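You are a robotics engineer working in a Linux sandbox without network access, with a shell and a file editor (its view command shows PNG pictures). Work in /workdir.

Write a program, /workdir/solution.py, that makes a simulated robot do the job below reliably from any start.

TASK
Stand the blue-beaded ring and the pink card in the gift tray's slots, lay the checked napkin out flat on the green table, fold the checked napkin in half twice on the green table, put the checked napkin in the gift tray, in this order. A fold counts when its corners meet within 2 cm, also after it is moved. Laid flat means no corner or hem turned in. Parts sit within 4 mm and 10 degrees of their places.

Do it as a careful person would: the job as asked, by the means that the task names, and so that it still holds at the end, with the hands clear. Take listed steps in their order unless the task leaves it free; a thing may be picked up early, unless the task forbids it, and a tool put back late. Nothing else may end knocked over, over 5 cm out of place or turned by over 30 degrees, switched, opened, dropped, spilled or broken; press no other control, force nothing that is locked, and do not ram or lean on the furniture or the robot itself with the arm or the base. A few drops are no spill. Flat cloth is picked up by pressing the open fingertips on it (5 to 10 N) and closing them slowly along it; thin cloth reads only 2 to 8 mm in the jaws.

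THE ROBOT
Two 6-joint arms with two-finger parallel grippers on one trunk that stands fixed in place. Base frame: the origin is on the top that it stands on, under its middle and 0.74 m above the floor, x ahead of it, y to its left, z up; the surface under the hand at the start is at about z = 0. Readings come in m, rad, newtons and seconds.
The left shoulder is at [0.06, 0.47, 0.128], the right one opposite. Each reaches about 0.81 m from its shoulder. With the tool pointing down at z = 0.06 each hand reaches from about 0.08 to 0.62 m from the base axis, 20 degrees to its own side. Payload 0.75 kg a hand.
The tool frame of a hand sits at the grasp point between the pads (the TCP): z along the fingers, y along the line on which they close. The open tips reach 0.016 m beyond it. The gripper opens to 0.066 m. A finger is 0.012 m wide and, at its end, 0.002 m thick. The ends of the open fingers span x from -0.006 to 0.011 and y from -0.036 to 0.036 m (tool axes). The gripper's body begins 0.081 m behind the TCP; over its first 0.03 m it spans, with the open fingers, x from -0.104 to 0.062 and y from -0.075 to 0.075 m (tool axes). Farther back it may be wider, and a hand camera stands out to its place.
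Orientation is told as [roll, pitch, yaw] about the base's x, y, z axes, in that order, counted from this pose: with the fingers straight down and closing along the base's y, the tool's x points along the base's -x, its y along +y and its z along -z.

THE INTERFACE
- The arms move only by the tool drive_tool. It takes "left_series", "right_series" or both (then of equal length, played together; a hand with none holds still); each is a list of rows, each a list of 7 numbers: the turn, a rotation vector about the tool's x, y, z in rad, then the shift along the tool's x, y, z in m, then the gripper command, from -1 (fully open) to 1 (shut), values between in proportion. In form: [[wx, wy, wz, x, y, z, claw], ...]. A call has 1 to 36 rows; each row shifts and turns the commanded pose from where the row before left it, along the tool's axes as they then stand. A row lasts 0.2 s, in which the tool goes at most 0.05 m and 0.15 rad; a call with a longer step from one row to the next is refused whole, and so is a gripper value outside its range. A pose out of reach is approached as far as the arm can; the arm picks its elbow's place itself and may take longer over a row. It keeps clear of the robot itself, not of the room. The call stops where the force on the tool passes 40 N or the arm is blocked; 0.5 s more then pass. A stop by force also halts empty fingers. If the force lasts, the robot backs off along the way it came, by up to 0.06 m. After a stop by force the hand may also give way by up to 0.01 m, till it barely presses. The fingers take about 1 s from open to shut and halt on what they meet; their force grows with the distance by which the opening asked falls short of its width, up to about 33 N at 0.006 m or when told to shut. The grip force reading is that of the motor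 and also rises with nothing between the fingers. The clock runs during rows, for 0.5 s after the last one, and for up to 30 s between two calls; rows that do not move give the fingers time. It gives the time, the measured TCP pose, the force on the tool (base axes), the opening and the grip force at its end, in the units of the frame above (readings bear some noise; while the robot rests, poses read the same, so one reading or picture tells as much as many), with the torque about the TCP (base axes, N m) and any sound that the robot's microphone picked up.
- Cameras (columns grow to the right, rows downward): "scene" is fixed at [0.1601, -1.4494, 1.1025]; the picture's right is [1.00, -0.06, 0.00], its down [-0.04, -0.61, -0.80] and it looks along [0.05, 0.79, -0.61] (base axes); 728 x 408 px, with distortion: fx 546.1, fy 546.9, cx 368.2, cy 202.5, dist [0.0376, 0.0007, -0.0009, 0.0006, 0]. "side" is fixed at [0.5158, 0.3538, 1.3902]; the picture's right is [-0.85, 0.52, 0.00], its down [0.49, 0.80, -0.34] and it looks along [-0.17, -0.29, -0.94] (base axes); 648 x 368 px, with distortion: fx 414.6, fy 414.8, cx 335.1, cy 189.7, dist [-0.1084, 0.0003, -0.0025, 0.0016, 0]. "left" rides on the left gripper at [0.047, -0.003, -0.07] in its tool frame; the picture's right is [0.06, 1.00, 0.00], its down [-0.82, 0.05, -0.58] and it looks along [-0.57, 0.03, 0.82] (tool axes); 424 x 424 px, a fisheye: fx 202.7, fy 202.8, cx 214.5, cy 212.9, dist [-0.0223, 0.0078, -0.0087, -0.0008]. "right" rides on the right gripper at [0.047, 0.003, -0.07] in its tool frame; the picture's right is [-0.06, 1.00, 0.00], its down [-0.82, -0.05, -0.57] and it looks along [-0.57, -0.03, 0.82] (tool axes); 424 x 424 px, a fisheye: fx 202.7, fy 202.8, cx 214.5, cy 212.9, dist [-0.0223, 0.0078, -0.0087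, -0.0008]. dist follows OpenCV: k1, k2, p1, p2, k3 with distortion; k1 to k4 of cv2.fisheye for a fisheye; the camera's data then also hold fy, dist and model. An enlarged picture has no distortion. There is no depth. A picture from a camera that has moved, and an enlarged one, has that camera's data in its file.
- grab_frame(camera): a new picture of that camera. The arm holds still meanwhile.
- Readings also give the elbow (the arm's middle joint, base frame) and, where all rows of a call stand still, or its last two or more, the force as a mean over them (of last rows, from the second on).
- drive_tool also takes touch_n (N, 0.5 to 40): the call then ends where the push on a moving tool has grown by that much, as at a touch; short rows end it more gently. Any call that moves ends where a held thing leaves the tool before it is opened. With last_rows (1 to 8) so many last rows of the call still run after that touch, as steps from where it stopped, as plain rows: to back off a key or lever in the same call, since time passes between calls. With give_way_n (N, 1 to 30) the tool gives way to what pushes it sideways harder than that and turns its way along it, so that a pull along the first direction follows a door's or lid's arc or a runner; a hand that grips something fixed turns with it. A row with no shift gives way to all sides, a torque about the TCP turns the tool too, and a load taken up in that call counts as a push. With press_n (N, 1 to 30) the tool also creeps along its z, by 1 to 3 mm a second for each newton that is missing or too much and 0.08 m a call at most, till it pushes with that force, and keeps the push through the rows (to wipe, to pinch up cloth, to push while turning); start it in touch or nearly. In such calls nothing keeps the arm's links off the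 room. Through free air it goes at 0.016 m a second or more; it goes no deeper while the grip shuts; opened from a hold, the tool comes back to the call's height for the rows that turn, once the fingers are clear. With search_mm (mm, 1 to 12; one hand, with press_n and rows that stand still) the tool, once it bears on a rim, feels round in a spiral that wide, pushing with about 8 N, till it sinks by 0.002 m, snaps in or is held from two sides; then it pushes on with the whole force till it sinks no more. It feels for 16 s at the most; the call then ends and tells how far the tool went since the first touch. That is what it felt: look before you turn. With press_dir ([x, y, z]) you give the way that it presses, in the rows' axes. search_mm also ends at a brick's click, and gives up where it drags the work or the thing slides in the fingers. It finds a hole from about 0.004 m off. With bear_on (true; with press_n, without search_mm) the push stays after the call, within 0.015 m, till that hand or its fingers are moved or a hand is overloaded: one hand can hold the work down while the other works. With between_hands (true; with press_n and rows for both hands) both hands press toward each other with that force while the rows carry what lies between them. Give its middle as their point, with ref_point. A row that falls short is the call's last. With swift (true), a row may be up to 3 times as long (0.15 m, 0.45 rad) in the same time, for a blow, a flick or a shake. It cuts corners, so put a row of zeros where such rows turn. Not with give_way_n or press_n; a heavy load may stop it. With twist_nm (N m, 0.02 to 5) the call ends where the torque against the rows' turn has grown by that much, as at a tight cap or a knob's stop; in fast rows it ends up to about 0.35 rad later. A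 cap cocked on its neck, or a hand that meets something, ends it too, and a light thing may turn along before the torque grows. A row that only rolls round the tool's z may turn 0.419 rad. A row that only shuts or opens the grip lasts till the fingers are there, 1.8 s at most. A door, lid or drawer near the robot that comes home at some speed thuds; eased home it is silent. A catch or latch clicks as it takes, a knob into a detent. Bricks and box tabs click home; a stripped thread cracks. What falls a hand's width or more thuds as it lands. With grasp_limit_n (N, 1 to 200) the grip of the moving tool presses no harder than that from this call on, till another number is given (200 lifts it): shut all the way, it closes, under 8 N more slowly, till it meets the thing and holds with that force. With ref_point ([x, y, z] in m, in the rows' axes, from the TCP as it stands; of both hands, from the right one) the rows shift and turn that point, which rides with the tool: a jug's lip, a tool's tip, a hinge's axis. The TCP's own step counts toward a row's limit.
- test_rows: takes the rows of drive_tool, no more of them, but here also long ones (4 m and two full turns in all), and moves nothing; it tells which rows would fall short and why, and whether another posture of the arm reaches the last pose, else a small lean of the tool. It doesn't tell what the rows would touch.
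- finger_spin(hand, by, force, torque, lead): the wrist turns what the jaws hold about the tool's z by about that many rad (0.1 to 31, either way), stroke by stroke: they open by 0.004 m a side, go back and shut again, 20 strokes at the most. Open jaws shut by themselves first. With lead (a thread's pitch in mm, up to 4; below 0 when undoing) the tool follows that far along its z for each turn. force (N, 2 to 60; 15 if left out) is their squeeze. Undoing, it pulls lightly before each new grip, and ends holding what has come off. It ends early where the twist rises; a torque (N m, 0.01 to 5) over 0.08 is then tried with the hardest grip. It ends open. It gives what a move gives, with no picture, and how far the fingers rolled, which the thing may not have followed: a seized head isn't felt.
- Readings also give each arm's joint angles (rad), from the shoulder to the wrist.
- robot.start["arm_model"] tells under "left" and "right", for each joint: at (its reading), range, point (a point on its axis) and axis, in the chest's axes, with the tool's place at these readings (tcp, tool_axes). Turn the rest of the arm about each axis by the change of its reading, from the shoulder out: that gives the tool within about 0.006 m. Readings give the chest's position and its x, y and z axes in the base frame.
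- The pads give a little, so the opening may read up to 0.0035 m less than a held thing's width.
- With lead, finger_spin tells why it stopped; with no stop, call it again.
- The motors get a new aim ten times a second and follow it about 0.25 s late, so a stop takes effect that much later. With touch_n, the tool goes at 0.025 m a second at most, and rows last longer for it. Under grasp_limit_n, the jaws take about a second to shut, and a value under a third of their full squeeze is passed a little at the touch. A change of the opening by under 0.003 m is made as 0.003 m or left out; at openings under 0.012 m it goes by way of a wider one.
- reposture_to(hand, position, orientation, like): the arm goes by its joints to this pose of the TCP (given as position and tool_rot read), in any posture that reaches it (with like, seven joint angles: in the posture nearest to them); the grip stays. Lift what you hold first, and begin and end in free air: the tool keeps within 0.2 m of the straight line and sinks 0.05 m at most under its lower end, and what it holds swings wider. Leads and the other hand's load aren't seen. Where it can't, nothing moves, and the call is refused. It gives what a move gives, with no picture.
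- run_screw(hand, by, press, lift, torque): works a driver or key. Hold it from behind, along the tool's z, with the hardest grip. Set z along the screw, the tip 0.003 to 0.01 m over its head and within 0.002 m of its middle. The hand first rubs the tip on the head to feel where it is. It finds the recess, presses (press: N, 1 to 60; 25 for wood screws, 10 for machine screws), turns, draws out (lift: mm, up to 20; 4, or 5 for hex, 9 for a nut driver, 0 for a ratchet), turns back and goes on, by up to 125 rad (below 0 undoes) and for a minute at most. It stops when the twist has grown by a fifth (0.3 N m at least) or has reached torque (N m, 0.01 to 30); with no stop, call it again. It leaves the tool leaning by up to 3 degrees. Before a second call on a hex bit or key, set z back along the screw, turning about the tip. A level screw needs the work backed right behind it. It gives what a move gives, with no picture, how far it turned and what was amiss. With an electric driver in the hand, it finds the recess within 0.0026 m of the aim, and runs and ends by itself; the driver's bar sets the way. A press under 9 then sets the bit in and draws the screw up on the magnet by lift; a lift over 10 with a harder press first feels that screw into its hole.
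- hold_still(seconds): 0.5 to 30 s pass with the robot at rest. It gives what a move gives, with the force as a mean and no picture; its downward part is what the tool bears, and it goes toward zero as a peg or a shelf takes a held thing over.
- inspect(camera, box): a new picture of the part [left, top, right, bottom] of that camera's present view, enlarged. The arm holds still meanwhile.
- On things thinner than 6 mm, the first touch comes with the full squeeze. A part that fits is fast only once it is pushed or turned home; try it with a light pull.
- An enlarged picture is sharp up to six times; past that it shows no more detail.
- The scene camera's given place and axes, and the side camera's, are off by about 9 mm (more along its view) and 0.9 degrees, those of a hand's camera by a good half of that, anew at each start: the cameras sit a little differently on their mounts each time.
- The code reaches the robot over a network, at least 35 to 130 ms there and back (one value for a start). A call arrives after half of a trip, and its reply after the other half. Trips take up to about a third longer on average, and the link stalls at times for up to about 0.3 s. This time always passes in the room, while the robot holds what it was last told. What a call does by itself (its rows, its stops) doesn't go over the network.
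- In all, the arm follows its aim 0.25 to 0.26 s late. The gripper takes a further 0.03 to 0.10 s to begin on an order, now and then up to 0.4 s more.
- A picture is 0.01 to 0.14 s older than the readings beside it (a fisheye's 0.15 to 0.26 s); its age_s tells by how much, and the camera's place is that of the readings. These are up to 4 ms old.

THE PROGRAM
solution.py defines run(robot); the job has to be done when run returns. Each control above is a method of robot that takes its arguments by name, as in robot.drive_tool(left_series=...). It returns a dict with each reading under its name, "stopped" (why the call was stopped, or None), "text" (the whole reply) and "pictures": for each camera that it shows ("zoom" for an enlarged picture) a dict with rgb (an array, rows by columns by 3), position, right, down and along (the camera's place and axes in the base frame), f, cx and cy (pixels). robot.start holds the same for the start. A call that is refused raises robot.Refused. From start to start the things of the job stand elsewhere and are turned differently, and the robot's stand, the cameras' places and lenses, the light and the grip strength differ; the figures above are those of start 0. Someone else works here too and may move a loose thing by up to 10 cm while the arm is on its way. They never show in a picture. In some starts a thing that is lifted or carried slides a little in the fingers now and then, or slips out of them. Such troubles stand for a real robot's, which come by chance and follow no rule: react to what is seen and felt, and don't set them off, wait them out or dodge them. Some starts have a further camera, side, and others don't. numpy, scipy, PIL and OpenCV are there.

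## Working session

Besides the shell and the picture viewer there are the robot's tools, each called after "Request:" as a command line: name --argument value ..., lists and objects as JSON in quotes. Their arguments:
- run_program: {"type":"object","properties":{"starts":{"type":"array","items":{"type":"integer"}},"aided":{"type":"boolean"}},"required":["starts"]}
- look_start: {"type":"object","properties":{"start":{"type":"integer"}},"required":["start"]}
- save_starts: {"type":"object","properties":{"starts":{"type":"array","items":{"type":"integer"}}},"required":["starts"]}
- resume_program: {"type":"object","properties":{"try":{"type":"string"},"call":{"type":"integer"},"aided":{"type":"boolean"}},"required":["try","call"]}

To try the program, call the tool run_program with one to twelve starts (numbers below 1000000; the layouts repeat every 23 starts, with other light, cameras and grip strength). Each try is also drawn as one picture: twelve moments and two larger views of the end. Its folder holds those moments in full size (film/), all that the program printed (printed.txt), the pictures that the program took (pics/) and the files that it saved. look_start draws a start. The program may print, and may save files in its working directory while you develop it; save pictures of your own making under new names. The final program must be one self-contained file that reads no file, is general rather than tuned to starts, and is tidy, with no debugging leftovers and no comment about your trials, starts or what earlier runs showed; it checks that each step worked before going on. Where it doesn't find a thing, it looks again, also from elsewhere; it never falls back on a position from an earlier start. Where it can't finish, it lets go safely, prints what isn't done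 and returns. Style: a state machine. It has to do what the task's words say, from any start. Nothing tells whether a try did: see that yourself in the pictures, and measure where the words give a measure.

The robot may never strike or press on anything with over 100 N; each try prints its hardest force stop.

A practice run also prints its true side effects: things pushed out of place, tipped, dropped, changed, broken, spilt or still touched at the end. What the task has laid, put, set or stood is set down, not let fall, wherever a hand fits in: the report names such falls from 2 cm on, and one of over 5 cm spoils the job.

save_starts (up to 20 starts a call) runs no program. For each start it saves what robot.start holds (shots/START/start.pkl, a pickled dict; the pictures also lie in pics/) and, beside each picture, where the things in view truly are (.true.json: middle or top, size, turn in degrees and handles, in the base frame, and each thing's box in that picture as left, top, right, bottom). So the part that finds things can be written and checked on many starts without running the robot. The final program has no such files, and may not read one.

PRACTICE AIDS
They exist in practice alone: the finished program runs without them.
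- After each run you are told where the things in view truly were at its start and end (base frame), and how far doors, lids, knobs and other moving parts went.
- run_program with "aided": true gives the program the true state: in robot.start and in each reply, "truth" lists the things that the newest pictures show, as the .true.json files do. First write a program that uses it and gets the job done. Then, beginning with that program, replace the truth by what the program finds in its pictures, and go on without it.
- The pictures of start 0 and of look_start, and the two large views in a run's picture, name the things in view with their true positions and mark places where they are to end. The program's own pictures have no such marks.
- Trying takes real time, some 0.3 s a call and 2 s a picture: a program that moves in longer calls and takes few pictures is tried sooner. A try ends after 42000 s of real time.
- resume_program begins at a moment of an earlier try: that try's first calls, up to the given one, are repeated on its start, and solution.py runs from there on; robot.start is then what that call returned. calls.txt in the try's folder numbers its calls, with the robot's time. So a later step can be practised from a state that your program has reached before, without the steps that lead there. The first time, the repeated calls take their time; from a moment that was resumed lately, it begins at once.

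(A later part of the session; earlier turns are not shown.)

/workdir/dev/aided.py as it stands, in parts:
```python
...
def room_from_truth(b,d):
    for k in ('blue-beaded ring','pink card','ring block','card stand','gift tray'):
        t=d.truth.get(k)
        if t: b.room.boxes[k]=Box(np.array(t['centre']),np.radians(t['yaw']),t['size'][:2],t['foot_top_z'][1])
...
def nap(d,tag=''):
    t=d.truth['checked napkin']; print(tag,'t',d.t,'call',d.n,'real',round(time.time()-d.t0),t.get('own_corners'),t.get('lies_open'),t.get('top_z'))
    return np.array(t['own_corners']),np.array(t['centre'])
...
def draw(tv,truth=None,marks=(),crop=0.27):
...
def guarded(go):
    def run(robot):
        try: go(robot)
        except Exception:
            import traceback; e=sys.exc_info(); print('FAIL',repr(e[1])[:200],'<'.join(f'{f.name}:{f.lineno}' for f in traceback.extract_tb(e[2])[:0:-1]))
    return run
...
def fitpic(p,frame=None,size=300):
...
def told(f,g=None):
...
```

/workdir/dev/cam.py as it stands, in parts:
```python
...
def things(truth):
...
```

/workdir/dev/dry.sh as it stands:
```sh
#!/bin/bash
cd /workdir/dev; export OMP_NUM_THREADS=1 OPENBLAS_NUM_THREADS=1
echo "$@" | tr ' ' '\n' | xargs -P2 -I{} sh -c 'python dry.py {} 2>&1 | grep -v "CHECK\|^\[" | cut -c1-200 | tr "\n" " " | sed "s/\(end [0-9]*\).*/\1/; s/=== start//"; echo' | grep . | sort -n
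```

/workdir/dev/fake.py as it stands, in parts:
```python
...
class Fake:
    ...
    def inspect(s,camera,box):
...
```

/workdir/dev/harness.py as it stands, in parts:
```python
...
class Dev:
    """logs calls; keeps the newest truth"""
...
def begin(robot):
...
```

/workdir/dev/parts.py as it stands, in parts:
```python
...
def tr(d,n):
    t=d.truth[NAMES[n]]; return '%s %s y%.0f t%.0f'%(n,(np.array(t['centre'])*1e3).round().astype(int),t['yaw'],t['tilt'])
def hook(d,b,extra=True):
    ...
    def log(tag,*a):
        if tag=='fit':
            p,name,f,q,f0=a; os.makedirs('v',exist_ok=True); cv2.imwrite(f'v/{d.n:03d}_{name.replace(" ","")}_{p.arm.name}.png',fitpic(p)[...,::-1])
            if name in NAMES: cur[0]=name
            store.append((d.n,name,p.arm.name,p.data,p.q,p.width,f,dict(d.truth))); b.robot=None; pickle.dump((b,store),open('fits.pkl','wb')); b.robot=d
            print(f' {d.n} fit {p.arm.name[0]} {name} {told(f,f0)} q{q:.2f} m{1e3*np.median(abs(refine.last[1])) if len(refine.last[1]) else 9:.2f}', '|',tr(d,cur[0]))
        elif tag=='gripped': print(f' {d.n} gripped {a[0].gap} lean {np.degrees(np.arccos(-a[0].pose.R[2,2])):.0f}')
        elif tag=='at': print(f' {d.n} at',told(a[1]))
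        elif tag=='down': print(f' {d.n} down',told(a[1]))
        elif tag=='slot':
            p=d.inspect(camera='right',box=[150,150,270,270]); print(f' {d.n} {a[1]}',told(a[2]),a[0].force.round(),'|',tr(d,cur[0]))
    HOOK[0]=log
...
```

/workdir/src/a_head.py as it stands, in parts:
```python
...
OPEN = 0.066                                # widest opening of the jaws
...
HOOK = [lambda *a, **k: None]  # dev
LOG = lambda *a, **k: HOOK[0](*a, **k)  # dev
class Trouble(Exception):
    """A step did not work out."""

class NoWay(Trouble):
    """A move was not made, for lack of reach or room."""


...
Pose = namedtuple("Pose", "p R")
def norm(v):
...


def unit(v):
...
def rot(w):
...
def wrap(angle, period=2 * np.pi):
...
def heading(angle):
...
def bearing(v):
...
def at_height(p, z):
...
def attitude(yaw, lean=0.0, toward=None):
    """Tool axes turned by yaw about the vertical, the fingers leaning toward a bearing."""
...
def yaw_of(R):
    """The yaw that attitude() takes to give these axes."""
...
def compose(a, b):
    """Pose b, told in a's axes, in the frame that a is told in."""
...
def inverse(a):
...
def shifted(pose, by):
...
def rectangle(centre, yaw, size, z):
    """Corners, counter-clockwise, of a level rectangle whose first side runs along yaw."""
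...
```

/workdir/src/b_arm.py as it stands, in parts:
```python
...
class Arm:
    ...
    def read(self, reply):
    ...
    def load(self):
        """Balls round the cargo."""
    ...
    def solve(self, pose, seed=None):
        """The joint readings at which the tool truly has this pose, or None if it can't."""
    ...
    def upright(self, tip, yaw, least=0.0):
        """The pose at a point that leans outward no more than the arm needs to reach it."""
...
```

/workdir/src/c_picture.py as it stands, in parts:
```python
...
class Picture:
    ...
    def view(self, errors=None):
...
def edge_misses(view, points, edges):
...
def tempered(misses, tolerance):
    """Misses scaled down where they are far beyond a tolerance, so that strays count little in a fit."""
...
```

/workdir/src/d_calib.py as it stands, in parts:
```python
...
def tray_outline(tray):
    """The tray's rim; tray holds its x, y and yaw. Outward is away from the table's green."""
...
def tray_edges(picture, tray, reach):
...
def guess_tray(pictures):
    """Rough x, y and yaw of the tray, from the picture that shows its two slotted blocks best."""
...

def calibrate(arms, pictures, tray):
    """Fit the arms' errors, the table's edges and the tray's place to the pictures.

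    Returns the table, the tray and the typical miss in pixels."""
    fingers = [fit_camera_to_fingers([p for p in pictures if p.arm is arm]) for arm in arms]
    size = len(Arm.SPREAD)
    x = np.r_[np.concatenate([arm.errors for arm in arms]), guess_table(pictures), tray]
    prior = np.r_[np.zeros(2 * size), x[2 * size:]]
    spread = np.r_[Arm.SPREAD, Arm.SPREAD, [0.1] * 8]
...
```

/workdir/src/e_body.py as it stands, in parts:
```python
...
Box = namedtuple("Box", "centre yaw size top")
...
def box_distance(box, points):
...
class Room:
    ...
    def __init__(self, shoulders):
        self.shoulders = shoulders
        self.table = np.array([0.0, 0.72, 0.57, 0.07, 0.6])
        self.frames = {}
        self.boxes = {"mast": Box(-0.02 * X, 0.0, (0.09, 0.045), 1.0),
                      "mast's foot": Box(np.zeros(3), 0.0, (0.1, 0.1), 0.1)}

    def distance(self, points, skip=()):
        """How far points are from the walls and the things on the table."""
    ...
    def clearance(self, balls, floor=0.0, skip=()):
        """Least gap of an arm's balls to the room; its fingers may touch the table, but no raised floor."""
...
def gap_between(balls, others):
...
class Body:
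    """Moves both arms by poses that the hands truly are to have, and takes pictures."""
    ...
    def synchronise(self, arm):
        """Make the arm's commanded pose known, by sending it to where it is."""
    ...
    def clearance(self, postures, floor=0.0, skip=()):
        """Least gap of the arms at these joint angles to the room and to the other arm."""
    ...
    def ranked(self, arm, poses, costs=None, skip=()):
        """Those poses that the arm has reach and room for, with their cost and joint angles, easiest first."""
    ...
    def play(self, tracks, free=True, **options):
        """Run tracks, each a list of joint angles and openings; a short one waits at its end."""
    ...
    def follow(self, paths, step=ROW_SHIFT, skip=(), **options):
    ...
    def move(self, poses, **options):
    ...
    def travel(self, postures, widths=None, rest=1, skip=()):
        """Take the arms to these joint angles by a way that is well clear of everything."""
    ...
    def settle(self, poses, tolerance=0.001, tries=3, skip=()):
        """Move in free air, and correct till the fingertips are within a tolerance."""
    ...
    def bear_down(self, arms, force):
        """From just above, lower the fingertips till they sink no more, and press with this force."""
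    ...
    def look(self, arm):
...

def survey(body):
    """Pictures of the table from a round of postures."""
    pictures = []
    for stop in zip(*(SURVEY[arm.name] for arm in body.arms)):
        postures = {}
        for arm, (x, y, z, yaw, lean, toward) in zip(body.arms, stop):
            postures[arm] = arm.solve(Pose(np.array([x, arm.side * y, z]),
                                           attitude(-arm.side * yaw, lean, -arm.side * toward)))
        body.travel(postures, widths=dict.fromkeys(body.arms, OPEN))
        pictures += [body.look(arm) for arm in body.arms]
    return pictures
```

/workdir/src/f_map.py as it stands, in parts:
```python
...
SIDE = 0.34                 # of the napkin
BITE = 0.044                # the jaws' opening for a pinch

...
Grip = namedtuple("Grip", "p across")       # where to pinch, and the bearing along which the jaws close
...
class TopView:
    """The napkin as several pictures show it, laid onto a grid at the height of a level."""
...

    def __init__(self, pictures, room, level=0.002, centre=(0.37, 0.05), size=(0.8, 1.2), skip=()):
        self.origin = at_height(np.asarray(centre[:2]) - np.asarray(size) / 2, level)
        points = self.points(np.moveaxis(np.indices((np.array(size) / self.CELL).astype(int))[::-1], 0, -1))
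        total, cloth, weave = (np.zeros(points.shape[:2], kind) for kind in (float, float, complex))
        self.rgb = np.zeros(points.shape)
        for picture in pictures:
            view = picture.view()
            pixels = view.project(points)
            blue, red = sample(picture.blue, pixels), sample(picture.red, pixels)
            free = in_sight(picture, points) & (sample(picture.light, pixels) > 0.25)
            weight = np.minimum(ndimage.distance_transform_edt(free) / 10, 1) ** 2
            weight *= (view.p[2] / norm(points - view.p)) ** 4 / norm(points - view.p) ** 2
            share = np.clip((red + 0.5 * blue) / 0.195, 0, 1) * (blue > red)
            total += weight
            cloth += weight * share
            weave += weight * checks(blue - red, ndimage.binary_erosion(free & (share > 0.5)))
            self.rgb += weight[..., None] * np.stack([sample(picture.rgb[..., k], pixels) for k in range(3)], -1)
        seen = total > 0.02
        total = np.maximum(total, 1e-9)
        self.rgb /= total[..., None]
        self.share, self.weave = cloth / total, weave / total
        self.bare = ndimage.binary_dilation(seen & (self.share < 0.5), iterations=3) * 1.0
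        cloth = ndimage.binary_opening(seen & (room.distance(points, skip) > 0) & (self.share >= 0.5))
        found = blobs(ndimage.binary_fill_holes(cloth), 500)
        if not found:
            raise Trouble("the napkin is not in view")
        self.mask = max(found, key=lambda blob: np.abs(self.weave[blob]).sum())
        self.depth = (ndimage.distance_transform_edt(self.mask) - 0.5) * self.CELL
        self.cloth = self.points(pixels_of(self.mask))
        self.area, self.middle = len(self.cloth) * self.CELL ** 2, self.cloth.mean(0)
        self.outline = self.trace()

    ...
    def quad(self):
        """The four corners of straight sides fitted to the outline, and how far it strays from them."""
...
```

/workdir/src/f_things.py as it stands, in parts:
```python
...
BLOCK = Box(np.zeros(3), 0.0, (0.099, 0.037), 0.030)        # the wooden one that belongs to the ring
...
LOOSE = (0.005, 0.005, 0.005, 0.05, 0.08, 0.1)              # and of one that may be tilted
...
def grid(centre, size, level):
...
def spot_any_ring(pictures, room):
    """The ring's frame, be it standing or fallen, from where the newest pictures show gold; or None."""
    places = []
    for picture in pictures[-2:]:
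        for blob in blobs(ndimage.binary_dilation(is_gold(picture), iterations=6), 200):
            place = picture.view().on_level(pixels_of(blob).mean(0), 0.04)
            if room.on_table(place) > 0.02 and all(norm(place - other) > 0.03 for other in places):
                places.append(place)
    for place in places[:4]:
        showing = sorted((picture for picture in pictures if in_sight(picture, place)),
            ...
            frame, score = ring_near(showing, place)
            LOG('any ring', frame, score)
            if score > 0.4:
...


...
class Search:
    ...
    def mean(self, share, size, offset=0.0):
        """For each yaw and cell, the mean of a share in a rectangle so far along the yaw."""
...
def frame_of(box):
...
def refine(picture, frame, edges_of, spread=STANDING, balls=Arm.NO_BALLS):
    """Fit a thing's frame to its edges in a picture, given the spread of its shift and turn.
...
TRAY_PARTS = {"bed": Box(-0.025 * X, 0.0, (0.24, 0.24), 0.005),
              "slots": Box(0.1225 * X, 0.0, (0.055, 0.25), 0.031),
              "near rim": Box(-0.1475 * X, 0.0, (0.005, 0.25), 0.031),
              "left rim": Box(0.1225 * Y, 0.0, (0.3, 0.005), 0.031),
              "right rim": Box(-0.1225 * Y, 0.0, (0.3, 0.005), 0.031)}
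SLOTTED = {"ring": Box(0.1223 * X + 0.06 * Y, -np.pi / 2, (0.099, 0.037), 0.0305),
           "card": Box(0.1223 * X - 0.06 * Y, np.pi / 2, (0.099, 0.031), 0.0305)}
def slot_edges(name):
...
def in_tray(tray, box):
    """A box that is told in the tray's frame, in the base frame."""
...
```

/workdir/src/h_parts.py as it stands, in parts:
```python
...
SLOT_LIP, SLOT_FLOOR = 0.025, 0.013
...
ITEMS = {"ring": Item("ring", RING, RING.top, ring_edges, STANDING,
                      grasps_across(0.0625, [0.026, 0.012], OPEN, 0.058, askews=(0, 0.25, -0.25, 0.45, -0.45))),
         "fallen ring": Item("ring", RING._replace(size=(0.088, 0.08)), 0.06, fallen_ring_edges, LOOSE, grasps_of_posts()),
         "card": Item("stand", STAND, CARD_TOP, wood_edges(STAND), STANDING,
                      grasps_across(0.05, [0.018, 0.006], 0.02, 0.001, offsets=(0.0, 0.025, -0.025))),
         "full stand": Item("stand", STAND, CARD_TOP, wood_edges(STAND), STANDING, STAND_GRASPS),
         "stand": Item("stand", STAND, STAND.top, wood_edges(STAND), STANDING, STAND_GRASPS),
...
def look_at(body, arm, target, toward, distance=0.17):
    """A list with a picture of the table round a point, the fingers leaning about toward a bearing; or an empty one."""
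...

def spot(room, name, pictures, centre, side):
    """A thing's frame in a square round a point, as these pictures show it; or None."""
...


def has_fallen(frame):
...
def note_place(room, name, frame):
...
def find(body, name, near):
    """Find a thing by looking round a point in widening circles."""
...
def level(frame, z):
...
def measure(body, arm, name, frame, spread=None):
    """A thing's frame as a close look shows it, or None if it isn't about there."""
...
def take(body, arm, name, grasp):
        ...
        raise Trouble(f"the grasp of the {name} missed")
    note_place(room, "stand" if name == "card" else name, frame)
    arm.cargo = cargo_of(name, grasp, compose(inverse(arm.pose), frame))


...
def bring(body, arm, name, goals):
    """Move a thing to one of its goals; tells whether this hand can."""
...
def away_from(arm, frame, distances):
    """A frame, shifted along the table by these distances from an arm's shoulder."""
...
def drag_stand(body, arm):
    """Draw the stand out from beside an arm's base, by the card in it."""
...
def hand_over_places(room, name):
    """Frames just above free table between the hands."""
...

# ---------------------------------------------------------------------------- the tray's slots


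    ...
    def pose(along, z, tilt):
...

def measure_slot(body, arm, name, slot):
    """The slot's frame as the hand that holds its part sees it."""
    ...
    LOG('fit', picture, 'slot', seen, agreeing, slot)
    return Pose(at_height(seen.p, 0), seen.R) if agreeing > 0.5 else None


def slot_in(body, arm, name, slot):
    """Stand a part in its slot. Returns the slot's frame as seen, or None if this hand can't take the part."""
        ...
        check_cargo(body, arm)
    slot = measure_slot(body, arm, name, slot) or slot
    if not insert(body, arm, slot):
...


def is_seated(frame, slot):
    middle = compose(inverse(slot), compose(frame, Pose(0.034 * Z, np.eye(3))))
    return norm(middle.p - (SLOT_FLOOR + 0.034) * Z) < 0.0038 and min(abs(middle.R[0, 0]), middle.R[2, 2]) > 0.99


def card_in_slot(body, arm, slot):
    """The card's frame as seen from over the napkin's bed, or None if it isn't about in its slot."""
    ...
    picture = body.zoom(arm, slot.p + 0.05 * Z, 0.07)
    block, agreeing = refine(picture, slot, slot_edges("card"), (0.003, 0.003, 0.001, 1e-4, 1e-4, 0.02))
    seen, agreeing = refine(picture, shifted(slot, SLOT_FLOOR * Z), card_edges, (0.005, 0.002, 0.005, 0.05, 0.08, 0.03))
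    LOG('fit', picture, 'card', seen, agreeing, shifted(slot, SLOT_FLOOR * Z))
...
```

```bash
cd /workdir && python - <<'EOF'
def sub(path,a,b,n=1):
    s=open(path).read(); assert a in s,(path,a); open(path,'w').write(s.replace(a,b,n))
P='src/h_parts.py'
sub(P,'''    block, agreeing = refine(picture, slot, slot_edges("card"), (0.003, 0.003, 0.001, 1e-4, 1e-4, 0.02))
''','')
sub(P,'''    return norm(middle.p - (SLOT_FLOOR + 0.034) * Z) < 0.0038 and min(abs(middle.R[0, 0]), middle.R[2, 2]) > 0.99
''','''    off = np.abs(middle.p - (SLOT_FLOOR + 0.034) * Z)
    return (off < [0.0035, 0.005, 0.0035]).all() and min(abs(middle.R[0, 0]), middle.R[2, 2]) > 0.99
''')
sub(P,'''    note_place(room, "stand" if name == "card" else name, frame)
''','''    note_place(room, "stand" if name == "card" else name, frame)
    room.homes.setdefault(item.place, level(frame, 0.0))
''')
sub(P,'''    return Pose(at_height(seen.p, 0), seen.R) if agreeing > 0.5 else None
''','''    if agreeing < 0.25:
        raise Trouble(f"the {name}'s slot is not where it was")
    return Pose(at_height(seen.p, 0), seen.R) if agreeing > 0.45 else slot
''')
sub(P,'measure_slot(body, arm, name, slot) or slot','measure_slot(body, arm, name, slot)')
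sub(P,'''def spot(room,''','''def find_tray(body, tray):
    """The tray's x, y and yaw, from looks at where it was and round there."""
    pictures = []
    for shift, toward in ((0 * X, 0.0), (0 * X, 2.5), (0.08 * Y, -1.5), (-0.08 * Y, 1.0), (0.08 * X, 0.5)):
        pictures += look_at(body, body.right, at_height(tray, 0) + shift, toward, 0.24)
        for guess in (tray, guess_tray(pictures)) if len(pictures) > 1 else ():
            seen, agreeing = (None, 0) if guess is None else fit_tray(pictures, guess)
            LOG('tray', seen, agreeing)
            if agreeing > 0.4:
                return seen
    raise Trouble("the tray is nowhere to be seen")


def spot(room,''')
sub('src/e_body.py','''        self.frames = {}
''','''        self.frames, self.homes = {}, {}    # of the loose things: where they are, and where they were first grasped
''')
sub('src/e_body.py','''def survey(body):
    """Pictures of the table from a round of postures."""''','''def survey(body, higher):
    """Pictures of the table from a round of postures, raised by so much."""''')
sub('src/e_body.py','np.array([x, arm.side * y, z])','np.array([x, arm.side * y, z + higher])')
sub('src/d_calib.py','''def calibrate(''','''def fit_tray(pictures, tray):
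    """Fit the tray's x, y and yaw to its rim; also returns the share of the rim's outer side that agrees."""
    for reach in (14, 7, 3):
        seen = [(picture.view(), *tray_edges(picture, tray, reach)) for picture in pictures]

        def misses(x):
            return np.concatenate([edge_misses(view, tray_outline(x).points, edges)[clear] for view, edges, clear in seen])

        tray = least_squares(lambda x: np.r_[tempered(misses(x), reach / 4), (x - tray) / 0.05], tray).x
    outline = tray_outline(tray)
    facing = sum((((view.p - outline.points) * outline.outward).sum(1) > 0.01).sum() for view, _, _ in seen)
    return tray, (np.abs(misses(tray)) < 1.5).sum() / max(facing, 16)


def calibrate(''')

P='src/f_map.py'
sub(P,'BITE = 0.044 ','BITE = 0.046 ')
sub(P,'''            share = np.clip((red + 0.5 * blue) / 0.195, 0, 1) * (blue > red)
''','''            share = np.clip((red + 0.5 * blue) / 0.195, 0, 1) * (blue > red)
            share[bed] = ndimage.binary_closing(blue - red > 0.25, np.ones((9, 9)))[bed]
''')
sub(P,'''        self.rgb = np.zeros(points.shape)
''','''        bed = box_distance(room.boxes["bed"], points) < 0.005
        self.rgb = np.zeros(points.shape)  # dev
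''')
sub(P,'''for k in range(3)], -1)
''','''for k in range(3)], -1)  # dev
''')
sub(P,'''        self.rgb /= total[..., None]
''','''        self.rgb /= total[..., None]  # dev
''')
sub(P,'level=0.002, centre=(0.37, 0.05), size=(0.8, 1.2), skip=()):','level=0.002, centre=(0.37, 0.02), size=(0.8, 1.25)):')
sub(P,'room.distance(points, skip) > 0','room.distance(points, ["bed"]) > 0')
EOF
cat > src/g_cloth.py <<'EOF'
from f_map import *

# ---------------------------------------------------------------------------- handling the napkin

HOVER = 0.08
TOUCH = 0.005               # height of fingertips that just touch the cloth
DEEP_BITE = 0.048           # the jaws' opening for a pinch through all layers
BENCH = np.array([0.39, 0.0, 0.0])                      # where both hands work with ease
WORK = Box(BENCH + 0.01 * Y, 0.0, (0.48, 0.42), 1.0)    # what the napkin sweeps over


def overview(body, centre):
    """Look at the table round a point, with each hand that gets near enough."""
    postures, lookers = {arm: arm.parked for arm in body.arms}, []
    for arm in body.arms:
        poses, costs = [], []
        for out, aside, z in itertools.product((0, 0.05, 0.1, 0.17, 0.25, 0.35), (0.14, 0.2), (0.3, 0.34)):
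            near = at_height(centre, z) + arm.side * aside * Y
            tip = near + out * unit(at_height(arm.shoulder - near, 0))
            aim = at_height(centre, 0) + arm.side * 0.05 * Y - tip
            poses.append(Pose(tip, attitude(bearing(tip - arm.shoulder), np.arctan2(norm(aim[:2]), z), bearing(aim))))
            costs.append(2 * norm(aim[:2]))
        for choice in body.ranked(arm, poses, costs):
            if body.clearance({**postures, arm: choice.q}) > 0.02:
                postures[arm] = choice.q
                lookers.append(arm)
                break
    body.travel(postures, widths=dict.fromkeys(body.arms, OPEN))
    return [body.look(arm) for arm in lookers]


def see_napkin(body, near):
    """The napkin from above. It is looked for round a point first, and then all over the table."""
    for place in (near, BENCH, BENCH + 0.33 * Y, BENCH - 0.33 * Y, BENCH - 0.25 * X):
        try:
            top = TopView(overview(body, place), body.room)
        except Unseen:
            continue
        return top if norm(top.middle - place) < 0.12 else TopView(overview(body, top.middle), body.room)
    raise Trouble("the napkin is nowhere to be seen")


def level_choices(body, arm, tip, yaws, costs):
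    """Poses at a point that have both fingertips level, easiest first."""
    out = tip - arm.shoulder
    ways = [(Pose(tip, attitude(yaw, lean)), cost) for yaw, cost in zip(yaws, costs)
            for lean in np.arange(-0.75, 0.76, 0.15) if lean * np.cos(yaw - bearing(out)) > -0.2 or norm(out[:2]) < 0.45]
    return body.ranked(arm, *zip(*ways), skip=["bed"])


def pinch_choices(body, arm, grip, askew=(0, 0.25, -0.25)):
    turns, width = np.tile(askew, 2), arm.width
    arm.width = DEEP_BITE
    choices = level_choices(body, arm, at_height(grip.p, TOUCH),
                            grip.across + np.repeat([0.5, -0.5], len(askew)) * np.pi + turns, 1.5 * np.abs(turns))
    arm.width = width
    return choices


def compatible(body, choices):
    """Pairs of a choice for each hand that keep the arms apart, easiest first."""
    balls = {arm: [arm.balls(choice.q) for choice in choices[arm]] for arm in body.arms}
    pairs = []
    for (a, u), (b, v) in itertools.product(*(zip(choices[arm], balls[arm]) for arm in body.arms)):
        gap = gap_between(u, v) - 0.012
        if gap > 0:
            pairs.append((a.cost + b.cost + np.exp(-gap / 0.02), dict(zip(body.arms, (a, b)))))
    return sorted(pairs, key=lambda pair: pair[0])


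def hovering(arm, pose, height=HOVER):
    above = shifted(pose, height * Z)
    return above if arm.solve(above) is not None else arm.upright(above.p, yaw_of(pose.R))


def holds_cloth(arm):
    return arm.cargo is None and arm.width < 0.001 and arm.gap > 0.0007


def pinch(body, poses, bite=BITE):
    """Pinch the cloth up at these poses."""
    postures = {arm: arm.solve(hovering(arm, poses[arm])) if arm in poses else arm.parked for arm in body.arms}
    body.travel(postures, widths=dict.fromkeys(poses, bite))
    body.move({arm: shifted(pose, 0.01 * Z) for arm, pose in poses.items()}, step=0.025, rest=1, skip=["bed"])
    body.move(poses, step=0.008, rest=1, free=False, skip=["bed"])
    body.bear_down(list(poses), 4)
    LOG('press', poses)
    body.grip(dict.fromkeys(poses, 0.0), pace=0.006)
    LOG('shut', poses)
    for arm in poses:
        arm.push = np.zeros(3)
    body.move({arm: shifted(arm.aim, 0.018 * Z) for arm in poses}, step=0.004, free=False, skip=["bed"])
    LOG('lifted', poses)
    if not all(map(holds_cloth, poses)):
        raise Trouble("a pinch came up empty")


def open_along(body, arms, way, further, width):
    """Open the jaws with the rear fingers staying put, then stroke on along a way."""
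    count = int(width / 0.008)
    paths = {arm: [shifted(arm.aim, way * width / 2 * (i + 1) / count) for i in range(count)] for arm in arms}
    tracks = {arm: [(q, width * (i + 1) / count) for i, q in enumerate(plan)]
              for arm, plan in body.plan(paths, {arm: arm.goal for arm in arms}).items()}
    body.play(tracks, free=False)
    LOG('open', arms)
    if further:
        body.move({arm: shifted(arm.aim, way * further) for arm in arms}, step=0.008, free=False)


def withdraw(body, arms):
    for arm in arms:
        arm.push = np.zeros(3)
    body.follow({arm: [shifted(arm.aim, 0.02 * Z), hovering(arm, arm.aim)] for arm in arms}, step=0.025)


def release(body, arms):
    body.grip(dict.fromkeys(arms, DEEP_BITE), pace=0.008)
    withdraw(body, arms)


def carried(ways, least=0.0, spacing=0.08):
    """Upright poses along equally long lists of points and yaws, one list for each arm."""
    paths = {arm: [] for arm in ways}
    for k in range(len(next(iter(ways.values()))) - 1):
        count = int(max(norm(way[k + 1][0] - way[k][0]) for way in ways.values()) / spacing) + 1
        for arm, way in ways.items():
            (a, u), (b, v) = way[k:k + 2]
            paths[arm] += [arm.upright(a + (b - a) * t, u + (v - u) * t, least) for t in np.arange(1, count + 1) / count]
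    return paths


def staleness(point, used):
    """How near a point is to places where pinches led nowhere."""
    return sum(np.exp(-(norm((point - other)[:2]) / 0.035) ** 2) for other in used)


def trail_lines(body, arm):
    """Where the far corner of a trailed napkin may come to lie, and the way it is trailed; best first."""
    x, y, angle = np.array(list(itertools.product(np.arange(0.2, 0.56, 0.03), np.arange(-0.12, 0.13, 0.03),
                                                  np.arange(0, 2 * np.pi, 0.15)))).T
    tails, alongs = np.c_[x, y, 0 * x], np.c_[np.cos(angle), np.sin(angle), 0 * x]
    covered = (tails[:, None] + np.array([0, 0.13, 0.13, 0.28, 0.28, 0.45])[:, None] * alongs[:, None]
               + np.array([0, 0.11, -0.11, 0.07, -0.07, 0])[:, None] * np.cross(Z, alongs)[:, None])
    cost = (20 * np.maximum(0.035 - body.room.distance(covered).min(1), 0)
            + 8 * np.maximum(norm((covered[:, -1] - arm.shoulder)[:, :2]) - 0.58, 0)
            + 8 * np.maximum(norm((tails - arm.shoulder)[:, :2]) - 0.55, 0)
            + 8 * np.maximum(0.15 - covered[..., 0].min(1), 0) + 4 * norm(tails + 0.08 * alongs - [0.31, 0, 0]))
    return [(tails[i], alongs[i]) for i in np.argsort(cost)[:3]]


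def plan_trail(body, top, used):
    """A pinch, and a path that lifts the napkin by it and trails it out across the table."""
    lines = {arm: trail_lines(body, arm) for arm in body.arms}
    for corner in sorted(top.corners(), key=lambda corner: 0.15 * staleness(corner.p - 0.04 * corner.outward, used)
                         - norm(corner.p - top.middle) - 0.1 * corner.true):
        grips = (Grip(corner.p - bite * corner.outward, bearing(corner.outward) + turn)
                 for bite in np.arange(0.03, 0.09, 0.004) for turn in (np.pi / 2, 0))
        grip = next(filter(top.has_room, grips), None)
        for arm in sorted(body.arms, key=lambda arm: norm(corner.p - arm.shoulder) - 0.2 * arm.side) if grip else ():
            for choice, (tail, along) in itertools.product(pinch_choices(body, arm, grip)[:6], lines[arm]):
                yaw = yaw_of(choice.pose.R)
                last = yaw + wrap(bearing(along) - bearing(corner.outward))
                over = at_height((grip.p + top.middle) / 2, 0.2)
                way = [(at_height(grip.p, 0.03), yaw), (over, yaw), (at_height(top.middle, 0.47), (3 * yaw + last) / 4),
                       (at_height(tail - 0.03 * along, 0.49), last), (at_height(tail + 0.03 * along, 0.4), last),
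                       (at_height(tail + 0.4 * along, 0.03), last), (at_height(tail + 0.43 * along, TOUCH + 0.003), last)]
                path = carried({arm: way})
                try:
                    body.plan(path, {arm: choice.q}, 0.08, skip=["arms", "bed"])
                    return {arm: choice.pose}, path
                except NoWay:
                    continue
    raise Trouble("no corner of the napkin is within reach")


class Lay:
    """Lifts the napkin by two points and lays it down behind the hands.

    The hands come down on either side of the point edge, with the cloth trailing toward back."""

    def __init__(self, body, choices, middle, turn, edge, back, hang, run, roll=0.0):
        self.body, self.edge, self.back, self.roll = body, edge, back, roll
        self.poses = {arm: choice.pose for arm, choice in choices.items()}
        left, right = (self.poses[arm].p for arm in body.arms)
        self.span, angle, start = norm(left - right), bearing(left - right), (left + right) / 2
        self.yaws = {arm: yaw_of(pose.R) - angle for arm, pose in self.poses.items()}
        self.square = angle + turn
        aloft = at_height(edge + 0.4 * run * back, hang + 0.06)
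        self.up = [(start + 0.02 * Z, angle), (at_height((start + middle) / 2, 0.5 * hang), angle),
                   (at_height((middle + aloft) / 2, hang), angle + turn / 2), (aloft, self.square)]
        self.down = self.up[-1:] + [(at_height(edge + behind * back, z), self.square) for behind, z in (
            (run, hang + 0.06), (run - 0.04, hang - 0.02), (0.85 * hang, 0.75 * hang), (0.07, 0.06))]
        plans = body.plan(self.abreast(self.up, self.span), {arm: choice.q for arm, choice in choices.items()}, 0.08)
        self.descent(self.span, {arm: plan[-1] for arm, plan in plans.items()}, 0.08)

    def abreast(self, stops, span):
        """Paths of both hands, a span apart, through a list of their middle and the bearing from right to left."""
        return carried({arm: [(middle + arm.side * span / 2 * heading(angle), self.yaws[arm] + angle)
                              for middle, angle in stops] for arm in self.body.arms}, 0.45 if span < 0.24 else 0.0)

    def descent(self, span, starts, step):
        """Joint angles that lay the cloth down, and end with the leading fingertips on the table."""
        body = self.body
        ends = {arm: level_choices(body, arm, at_height(self.edge, TOUCH + 0.001) + arm.side * span / 2 * heading(self.square),
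                                   [self.yaws[arm] + self.square], [0.0]) for arm in body.arms}
        for _, choices in compatible(body, ends)[:4]:
            paths = self.abreast(self.down, span)
            for arm, choice in choices.items():
                end = Pose(choice.pose.p, rot(self.roll * np.cross(self.back, Z)) @ choice.pose.R)
                paths[arm] += [shifted(end, 0.022 * Z + 0.015 * self.back), shifted(end, 0.01 * Z - 0.004 * self.back), end]
            try:
                return body.plan(paths, starts, step)
            except NoWay:
                continue
        raise NoWay("the hands can't lay the napkin down there")

    def apart(self):
        return norm(self.body.left.pose.p - self.body.right.pose.p)

    def draw_taut(self):
        """Part the hands till the cloth holds them back; returns how far apart they then are."""
        for span in np.arange(self.span + 0.014, 1.3 * SIDE, 0.014):
            self.body.follow(self.abreast(self.up[-1:] * 2, span), step=0.004, free=False)
            if span - self.apart() > 0.008:
                return self.apart()
        raise Trouble("the napkin is not held by both hands")

    def run(self, stretch):
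        self.body.follow(self.abreast(self.up, self.span), step=0.033, rest=1)
        span = self.draw_taut() if stretch else self.span + 0.002
        LOG('taut', self.span, span)
        self.body.run(self.descent(span, {arm: arm.goal for arm in self.body.arms}, 0.028), rest=1, free=False)
        LOG('laid')


def first_lay(options):
    """The cheapest of several lays, given by cost and arguments, that the arms can carry out; or None."""
    for _, arguments in sorted(options, key=lambda option: option[0])[:10]:
        try:
            return Lay(*arguments)
        except NoWay:
            continue
    return None


def plan_spread(body, grips, middle):
    options = []
    for ends in (grips, grips[::-1]):
        turn = wrap(np.pi / 2 - bearing(ends[0].p - ends[1].p))
        back = np.sign(np.cross(heading(ends[0].across), ends[0].p - ends[1].p)[2]) * X
        edge = BENCH - (SIDE / 2 - 0.075) * back
        run = abs(np.clip(edge[0] + 0.46 * back[0], 0.16, 0.65) - edge[0])
        if abs(turn) < 2.0:
            pairs = compatible(body, {arm: pinch_choices(body, arm, grip)[:14] for arm, grip in zip(body.arms, ends)})
            options += [(cost + 0.3 * abs(turn), (body, choices, middle, turn, edge, back, 0.33, run, 0.14))
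                        for cost, choices in pairs]
    return first_lay(options)


def spread(body, lay):
    """Lift the napkin by a hem, draw it taut and lay it out; returns where the hands let go."""
    pinch(body, lay.poses)
    lay.run(stretch=True)
    body.bear_down(body.arms, 4)
    ends = [arm.pose.p for arm in body.arms]
    open_along(body, body.arms, -lay.back, 0.02, BITE)
    withdraw(body, body.arms)
    return ends


def fold_grips(corners, along, inset):
    """Grips at the middles of those two sides of the napkin that run about along a direction."""
    k = np.argmax(np.abs(unit(np.roll(corners, -1, 0) - corners)[:2] @ along))
    a, b, c, d = np.roll(corners, -k, 0)
    first, second = (a + b) / 2, (c + d) / 2
    inward = unit(second - first)
    return [Grip(first + inset * inward, bearing(b - a)), Grip(second - inset * inward, bearing(c - d))]


def plan_fold(body, grips, middle, edge, back):
    options = []
    for ends in (grips, grips[::-1]):
        turn = wrap(bearing(back) + np.pi / 2 - bearing(ends[0].p - ends[1].p), np.pi)
        pairs = compatible(body, {arm: pinch_choices(body, arm, grip, [0])[:14] for arm, grip in zip(body.arms, ends)})
        options += [(cost, (body, choices, middle, turn, edge, back, 0.15, 0.22)) for cost, choices in pairs]
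    return first_lay(options)


def fold(body, lay, stroke):
    """Lift the napkin by the middles of two sides, so that it hangs in halves, and lay it down so."""
    pinch(body, lay.poses, DEEP_BITE)
    lay.run(stretch=False)
    body.settle({arm: shifted(arm.aim, 0.003 * Z) for arm in body.arms}, 0.0015, 1)
    open_along(body, body.arms, -lay.back, stroke, 0.03)
    withdraw(body, body.arms)


def folds_of(top):
    """How often the napkin is neatly folded in half, to judge by its outline; None if it is not neat."""
    corners, strays = top.quad()
    sides = norm(np.roll(corners, -1, 0) - corners)
    long, short = sorted((sides[::2], sides[1::2]), key=lambda pair: -pair.sum())
    whole, half = (0.322, 0.36), (0.15, 0.181)
    for folds, ranges in enumerate(((whole, whole), (whole, half), (half, half))):
        if strays < 0.011 and all(low < pair.min() and pair.max() < high for pair, (low, high) in zip((long, short), ranges)):
            return folds
    return None


def lies_in(top, bed):
    """Whether the folded napkin lies within the tray's bed, no larger than it was."""
    size = cv2.minAreaRect(top.outline[:, :2].astype(np.float32))[1]
    return box_distance(bed._replace(top=1.0), top.outline).max() < -0.002 and 0.11 < min(size) and max(size) < 0.19


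def stow(body, corners, bed):
    """Pinch the folded napkin at its last fold, and draw it over the tray's rim onto the bed."""
    arm, forward = body.right, heading(bed.yaw - np.pi / 2)
    k = np.argmax((np.roll(corners, -1, 0) + corners) @ forward)
    a, b = np.roll(corners, -k, 0)[:2]
    grip = Grip((a + b) / 2 + 0.026 * np.cross(Z, unit(b - a)), bearing(b - a))
    for choice in pinch_choices(body, arm, grip, [0])[:6]:
        yaw = yaw_of(choice.pose.R)
        last = yaw + wrap(bed.yaw - grip.across, np.pi)
        way = [(at_height(grip.p, 0.025), yaw), (at_height(grip.p + 0.05 * forward, 0.06), yaw)] + [
            (at_height(bed.centre + along * forward, z), last)
            for along, z in ((-0.08, 0.06), (-0.005, 0.055), (0.055, 0.018), (0.06, 0.011))]
        path = carried({arm: way})
        try:
            body.plan(path, {arm: choice.q}, 0.08, skip=["arms", "bed"])
        except NoWay:
            continue
        pinch(body, {arm: choice.pose}, DEEP_BITE)
        body.follow(path, step=0.02, free=False, skip=["bed"])
        body.bear_down([arm], 3)
        return release(body, [arm])
    raise NoWay("the folded napkin can't be brought to the tray from there")
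EOF
cat > src/i_job.py <<'EOF'
from h_parts import *

# ---------------------------------------------------------------------------- the job

# A state may be entered so often; after a trouble in it the job goes on in the fallback state.
State = namedtuple("State", "visits fallback")
STATES = {"survey": State(3, "survey"),
          "ring": State(14, "ring"),
          "card": State(10, "card"),
          "stand_back": State(5, "stand_back"),
          "clear_table": State(4, "clear_table"),
          "inspect_napkin": State(70, "inspect_napkin"),
          "flatten": State(45, "inspect_napkin"),
          "first_fold": State(10, "inspect_napkin"),
          "second_fold": State(8, "inspect_napkin"),
          "stow_napkin": State(6, "inspect_napkin"),
          "block_back": State(5, "block_back")}
STEPS = ["stand the ring in its slot", "stand the card in its slot", "lay the napkin out flat",
         "fold the napkin twice", "put the napkin in the tray"]


class Job:
    """The job as a state machine. Each state is a method that does a step and returns the next state."""

    def __init__(self, robot):
        self.body = Body(robot)
        self.room, self.left, self.right = self.body.room, self.body.left, self.body.right
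        self.visits = Counter()
        self.done = 0               # of the STEPS
        self.unsure = set()         # things to look for anew before they are handled
        self.tray = None            # its x, y and yaw
        self.napkin = BENCH         # where it was last seen or laid
        self.top = None             # its last view
        self.folds = 0              # begun since it last lay flat
        self.used = []              # places of the last pinches

    def run(self):
        state = "survey"
        while state and self.visits[state] < STATES[state].visits:
            self.visits[state] += 1
            LOG('state', state)
            try:
                state = getattr(self, state)()
            except (Trouble, self.body.robot.Refused) as trouble:
                print(f"{state}: {trouble}")
                LOG('trouble', trouble)
                self.recover(trouble)
                state = STATES[state].fallback
        self.finish()

    # ------------------------------------------------------------------------ states

    def survey(self):
        """Calibrate the arms and their cameras on the table and the tray, and find the things."""
        body, room = self.body, self.room
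        for arm in body.arms:
            body.synchronise(arm)
        pictures = survey(body, 0.02 * (self.visits["survey"] - 1))
        tray = guess_tray(pictures)
        if tray is None:
            raise Trouble("the tray is not in view")
        table, tray, miss = calibrate(body.arms, pictures, tray)
        LOG('calibrated', table, tray, miss)
        if miss > 0.6:
            raise Trouble("the pictures don't agree")
        room.table = table
        self.note_tray(tray)
        body.greens = {arm: np.median([p.green for p in pictures if p.arm is arm], axis=0) for arm in body.arms}
        pictures = [picture for picture in pictures if picture.arm is self.left]
        for name in ("ring", "full stand", "block"):
            frame = spot(room, name, pictures, BENCH_SIDE, 0.5)
            if frame is None:
                find(body, name, BENCH_SIDE)
            else:
                note_place(room, name, frame)
        room.boxes.pop("napkin", None)
        heap = TopView(pictures, room, 0.02)
        centre, size, degrees = cv2.minAreaRect(heap.outline[:, :2].astype(np.float32))
        self.napkin = heap.middle
        room.boxes["napkin"] = Box(at_height(centre, 0), np.radians(degrees), size, 0.08)
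        return "ring"

    def ring(self):
        """One move of the ring: onto its foot, to the right hand, or into its slot."""
        body, slot = self.body, self.slot("ring")
        frame, places = self.locate("ring"), hand_over_places(self.room, "ring")
        if has_fallen(frame):
            arms = sorted(body.arms, key=lambda arm: norm(frame.p - arm.shoulder))
            if not any(bring(body, arm, "fallen ring", places) for arm in arms):
                raise Trouble("the fallen ring is out of reach")
            return "ring"
        slot = slot_in(body, self.right, "ring", slot)
        if slot is None:
            if not bring(body, self.left, "ring", places):
                raise Trouble("the ring is out of reach")
            return "ring"
        seen = measure(body, self.right, "ring", shifted(slot, SLOT_FLOOR * Z), LOOSE)
        if seen is None:
            raise Trouble("the ring is not in its slot")
        note_place(self.room, "ring", seen)
        if not is_seated(seen, slot):
            return "ring"
        self.done = 1
        return "card"

    def card(self):
        """One move of the card: in its stand to the right hand, or from there into its slot."""
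        body, slot = self.body, self.slot("card")
        if self.right.cargo is None:
            self.locate("card")
        slot = slot_in(body, self.right, "card", slot)
        if slot is None:
            if not bring(body, self.left, "full stand", hand_over_places(self.room, "stand")):
                drag_stand(body, self.left)
            return "card"
        seen = card_in_slot(body, self.right, slot)
        if seen is None or not is_seated(seen, slot):
            raise Trouble("the card is not in its slot")
        self.done = 2
        return "stand_back"

    def stand_back(self):
        return "clear_table" if self.put_back("stand") else "stand_back"

    def clear_table(self):
        """Move the ring's block aside if the napkin would sweep over it."""
        self.unsure.add("block")
        frame = self.locate("block")
        if box_distance(WORK, rectangle(frame.p, bearing(frame.R[:, 0]), BLOCK.size, 0.0)).min() < 0.005:
            if not any(bring(self.body, arm, "block", places_aside(self.room, frame)) for arm in self.body.arms):
                raise Trouble("the block is out of reach")
            return "clear_table"
        del self.room.boxes["napkin"]
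        return "inspect_napkin"

    def inspect_napkin(self):
        """See how the napkin lies, and go on from there."""
        top = self.top = see_napkin(self.body, self.napkin)
        self.napkin, folds = top.middle, folds_of(top)
        LOG('napkin', top, folds)
        if self.folds == 2 and lies_in(top, self.room.boxes["bed"]):
            self.done = 5
            return "block_back"
        if folds is None or folds > self.folds or box_distance(WORK, top.outline).max() > 0.1:
            self.done = 2
            return "flatten"
        self.done = 3 + folds // 2
        return ("first_fold", "second_fold", "stow_napkin")[folds]

    def flatten(self):
        """Spread the napkin by the likeliest hem; if none shows, trail it out by a corner."""
        body, top, used = self.body, self.top, self.used
        self.folds = 0
        hems = [hem._replace(merit=hem.merit - 0.3 * sum(staleness(grip.p, used) for grip in hem.grips))
                for hem in (top.hems() if top.area > 0.036 else [])]
        for hem in sorted(hems, key=lambda hem: -hem.merit)[:6]:
            lay = hem.merit > 0.55 and plan_spread(body, hem.grips, top.middle)
            if lay:
                LOG('hem', hem)
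                self.used = used[-4:] + [grip.p for grip in hem.grips]
                self.used, self.napkin = spread(body, lay), BENCH
                return "inspect_napkin"
        poses, path = plan_trail(body, top, used)
        LOG('trail', poses)
        self.used = used[-4:] + [pose.p for pose in poses.values()]
        pinch(body, poses)
        self.napkin = BENCH
        body.follow(path, step=0.033, free=False, skip=["bed"])
        release(body, list(poses))
        self.used = []
        return "inspect_napkin"

    def first_fold(self):
        return self.fold_once(fold_grips(self.top.quad()[0], X, 0.013), np.array([0.24, 0.0, 0.0]), X, 0.03)

    def second_fold(self):
        corners = self.top.quad()[0]
        along = max(np.diff(corners[:3], axis=0), key=norm)
        return self.fold_once(fold_grips(corners, along, 0.018), np.array([0.305, -0.03, 0.0]), Y, 0.012)

    def stow_napkin(self):
        self.note_tray(find_tray(self.body, self.tray))
        bed = self.room.boxes["bed"]
        stow(self.body, self.top.quad()[0], bed)
        self.napkin = bed.centre
        return "inspect_napkin"

    def block_back(self):
        return None if self.put_back("block") else "block_back"

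    # ------------------------------------------------------------------------ helpers of the states

    def note_tray(self, tray):
        self.tray = tray
        self.room.boxes.update({name: in_tray(tray, box) for name, box in TRAY_PARTS.items()})

    def slot(self, name):
        if "tray" in self.unsure:
            self.note_tray(find_tray(self.body, self.tray))
            self.unsure.remove("tray")
        return frame_of(in_tray(self.tray, SLOTTED[name]))

    def locate(self, name):
        """A thing's frame; after a trouble it is looked for anew."""
        place = ITEMS[name].place
        if place in self.unsure:
            find(self.body, name, self.room.frames[place].p)
            self.unsure.remove(place)
        return self.room.frames[place]

    def is_home(self, name):
        home = self.room.homes.get(name)
        off = home and compose(inverse(home), self.room.frames[name])
        return home is None or (norm(off.p) < 0.043 and off.R[0, 0] > 0.94)

    def put_back(self, name):
        """Stand a block where it was first grasped, or as near as a hand gets; tells whether it is seen there."""
        if not self.is_home(name):
            self.locate(name)
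            goals = away_from(self.left, shifted(self.room.homes[name], 0.012 * Z), (0, 0.012, 0.024, 0.036))
            arm = next((arm for arm in self.body.arms if bring(self.body, arm, name, goals)), None)
            seen = arm and measure(self.body, arm, name, self.room.frames[name])
            if not seen:
                raise Trouble(f"the {name} is not back in its place")
            note_place(self.room, name, seen)
        return self.is_home(name)

    def fold_once(self, grips, edge, back, stroke):
        lay = plan_fold(self.body, grips, self.top.middle, edge, back)
        if lay is None:
            self.folds = -1
            raise NoWay("the napkin can't be folded where it lies")
        self.folds = folds_of(self.top) + 1
        fold(self.body, lay, stroke)
        self.napkin = edge + 0.07 * back
        return "inspect_napkin"

    def attempt(self, action, *arguments):
        """Do something that may fail without further harm; tells whether it worked."""
        try:
            action(*arguments)
            return True
        except (Trouble, self.body.robot.Refused) as trouble:
            LOG('trouble', trouble)
            print(f"while letting go: {trouble}")
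            return False

    def recover(self, trouble, keep_card=True):
        """Set down what the hands hold, and raise them. A card is kept, as it can't be picked off the table."""
        body = self.body
        self.unsure |= {"ring", "stand", "block"} | ({"tray"} if "slot" in str(trouble) else set())
        for arm in body.arms:
            if not isinstance(trouble, (Stopped, NoWay)):
                arm.push = np.zeros(3)
            if arm.cargo and (isinstance(trouble, Lost) or arm.gap < arm.cargo.grasp.width - 0.006):
                name, arm.cargo, frame = arm.cargo.name, None, compose(arm.pose, arm.cargo.held)
                if name != "card":
                    note_place(self.room, name, level(frame, 0.0))
            if arm.cargo and not (keep_card and arm.cargo.name == "card"):
                self.attempt(carry, body, arm, hand_over_places(self.room, arm.cargo.name))
                self.attempt(put_down, body, arm)
        holders = [arm for arm in body.arms if holds_cloth(arm)]
        for arm in body.arms:
            if arm.cargo is None and arm not in holders and arm.pose.p[2] < 0.1:
                self.attempt(body.grip, {arm: max(arm.width, DEEP_BITE)})
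                self.attempt(withdraw, body, [arm])
        if holders:
            self.napkin = at_height(holders[0].pose.p, 0)
            self.attempt(lower_cloth, body, holders)
            self.attempt(release, body, holders)

    def finish(self):
        """Let go, put back what was moved aside, clear the hands and tell what is not done."""
        if self.done < len(STEPS):
            self.recover(Trouble("giving up"), keep_card=False)
            for name in ("stand", "block") if self.done > 1 else ():
                self.attempt(self.put_back, name)
        self.attempt(self.body.travel, {arm: arm.parked for arm in self.body.arms})
        left = STEPS[self.done:] + [f"put the {name} back" for name in ("stand", "block") if not self.is_home(name)]
        print("Not done: " + "; ".join(left) + "." if left else "All done.")


def run(robot):
    Job(robot).run()
EOF
python - <<'EOF'
def sub(path,a,b,n=1):
    s=open(path).read(); assert a in s,(path,a); open(path,'w').write(s.replace(a,b,n))
import os; os.chdir('/workdir')
sub('src/a_head.py','''class NoWay(''','''class Unseen(Trouble):
    """A thing is not in the pictures."""


class NoWay(''')
sub('src/f_map.py','raise Trouble("the napkin is not in view")','raise Unseen("the napkin is not in view")')
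sub('src/g_cloth.py','''def carried(''','''def lower_cloth(body, arms):
    """Bring hands that hold the cloth down to the table: straight down, or else toward the bench."""
    for other in set(body.arms) - set(arms):
        body.travel({other: other.parked})
    offset = at_height(BENCH - np.mean([arm.pose.p for arm in arms], axis=0), 0)
    for share in (0.0, 0.5, 1.0):
        try:
            return body.move({arm: arm.upright(at_height(arm.pose.p + share * offset, 0.015), yaw_of(arm.pose.R), 0.3)
                              for arm in arms}, step=0.025, free=False, skip=["bed"])
        except NoWay:
            continue


def carried(''')
sub('src/h_parts.py','''# ---------------------------------------------------------------------------- the tray's slots
''','''def places_aside(room, frame):
    """Frames just above free table, near a block's and clear of the work with the napkin."""
    points = grid((0.3, 0.3), (0.6, 0.5), 0.0)[::10, ::10].reshape(-1, 3)
    goals = []
    for turn in (0, np.pi / 4, -np.pi / 4, np.pi / 2):
        yaw = bearing(frame.R[:, 0]) + turn
        corners = points[:, None] + rectangle((0, 0), yaw, BLOCK.size, 0.0)
        corners = np.concatenate([corners, (corners + np.roll(corners, 1, 1)) / 2], 1)
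        room_left = np.minimum(box_distance(WORK, corners) + 0.015, room.distance(corners, ["block"])).min(1)
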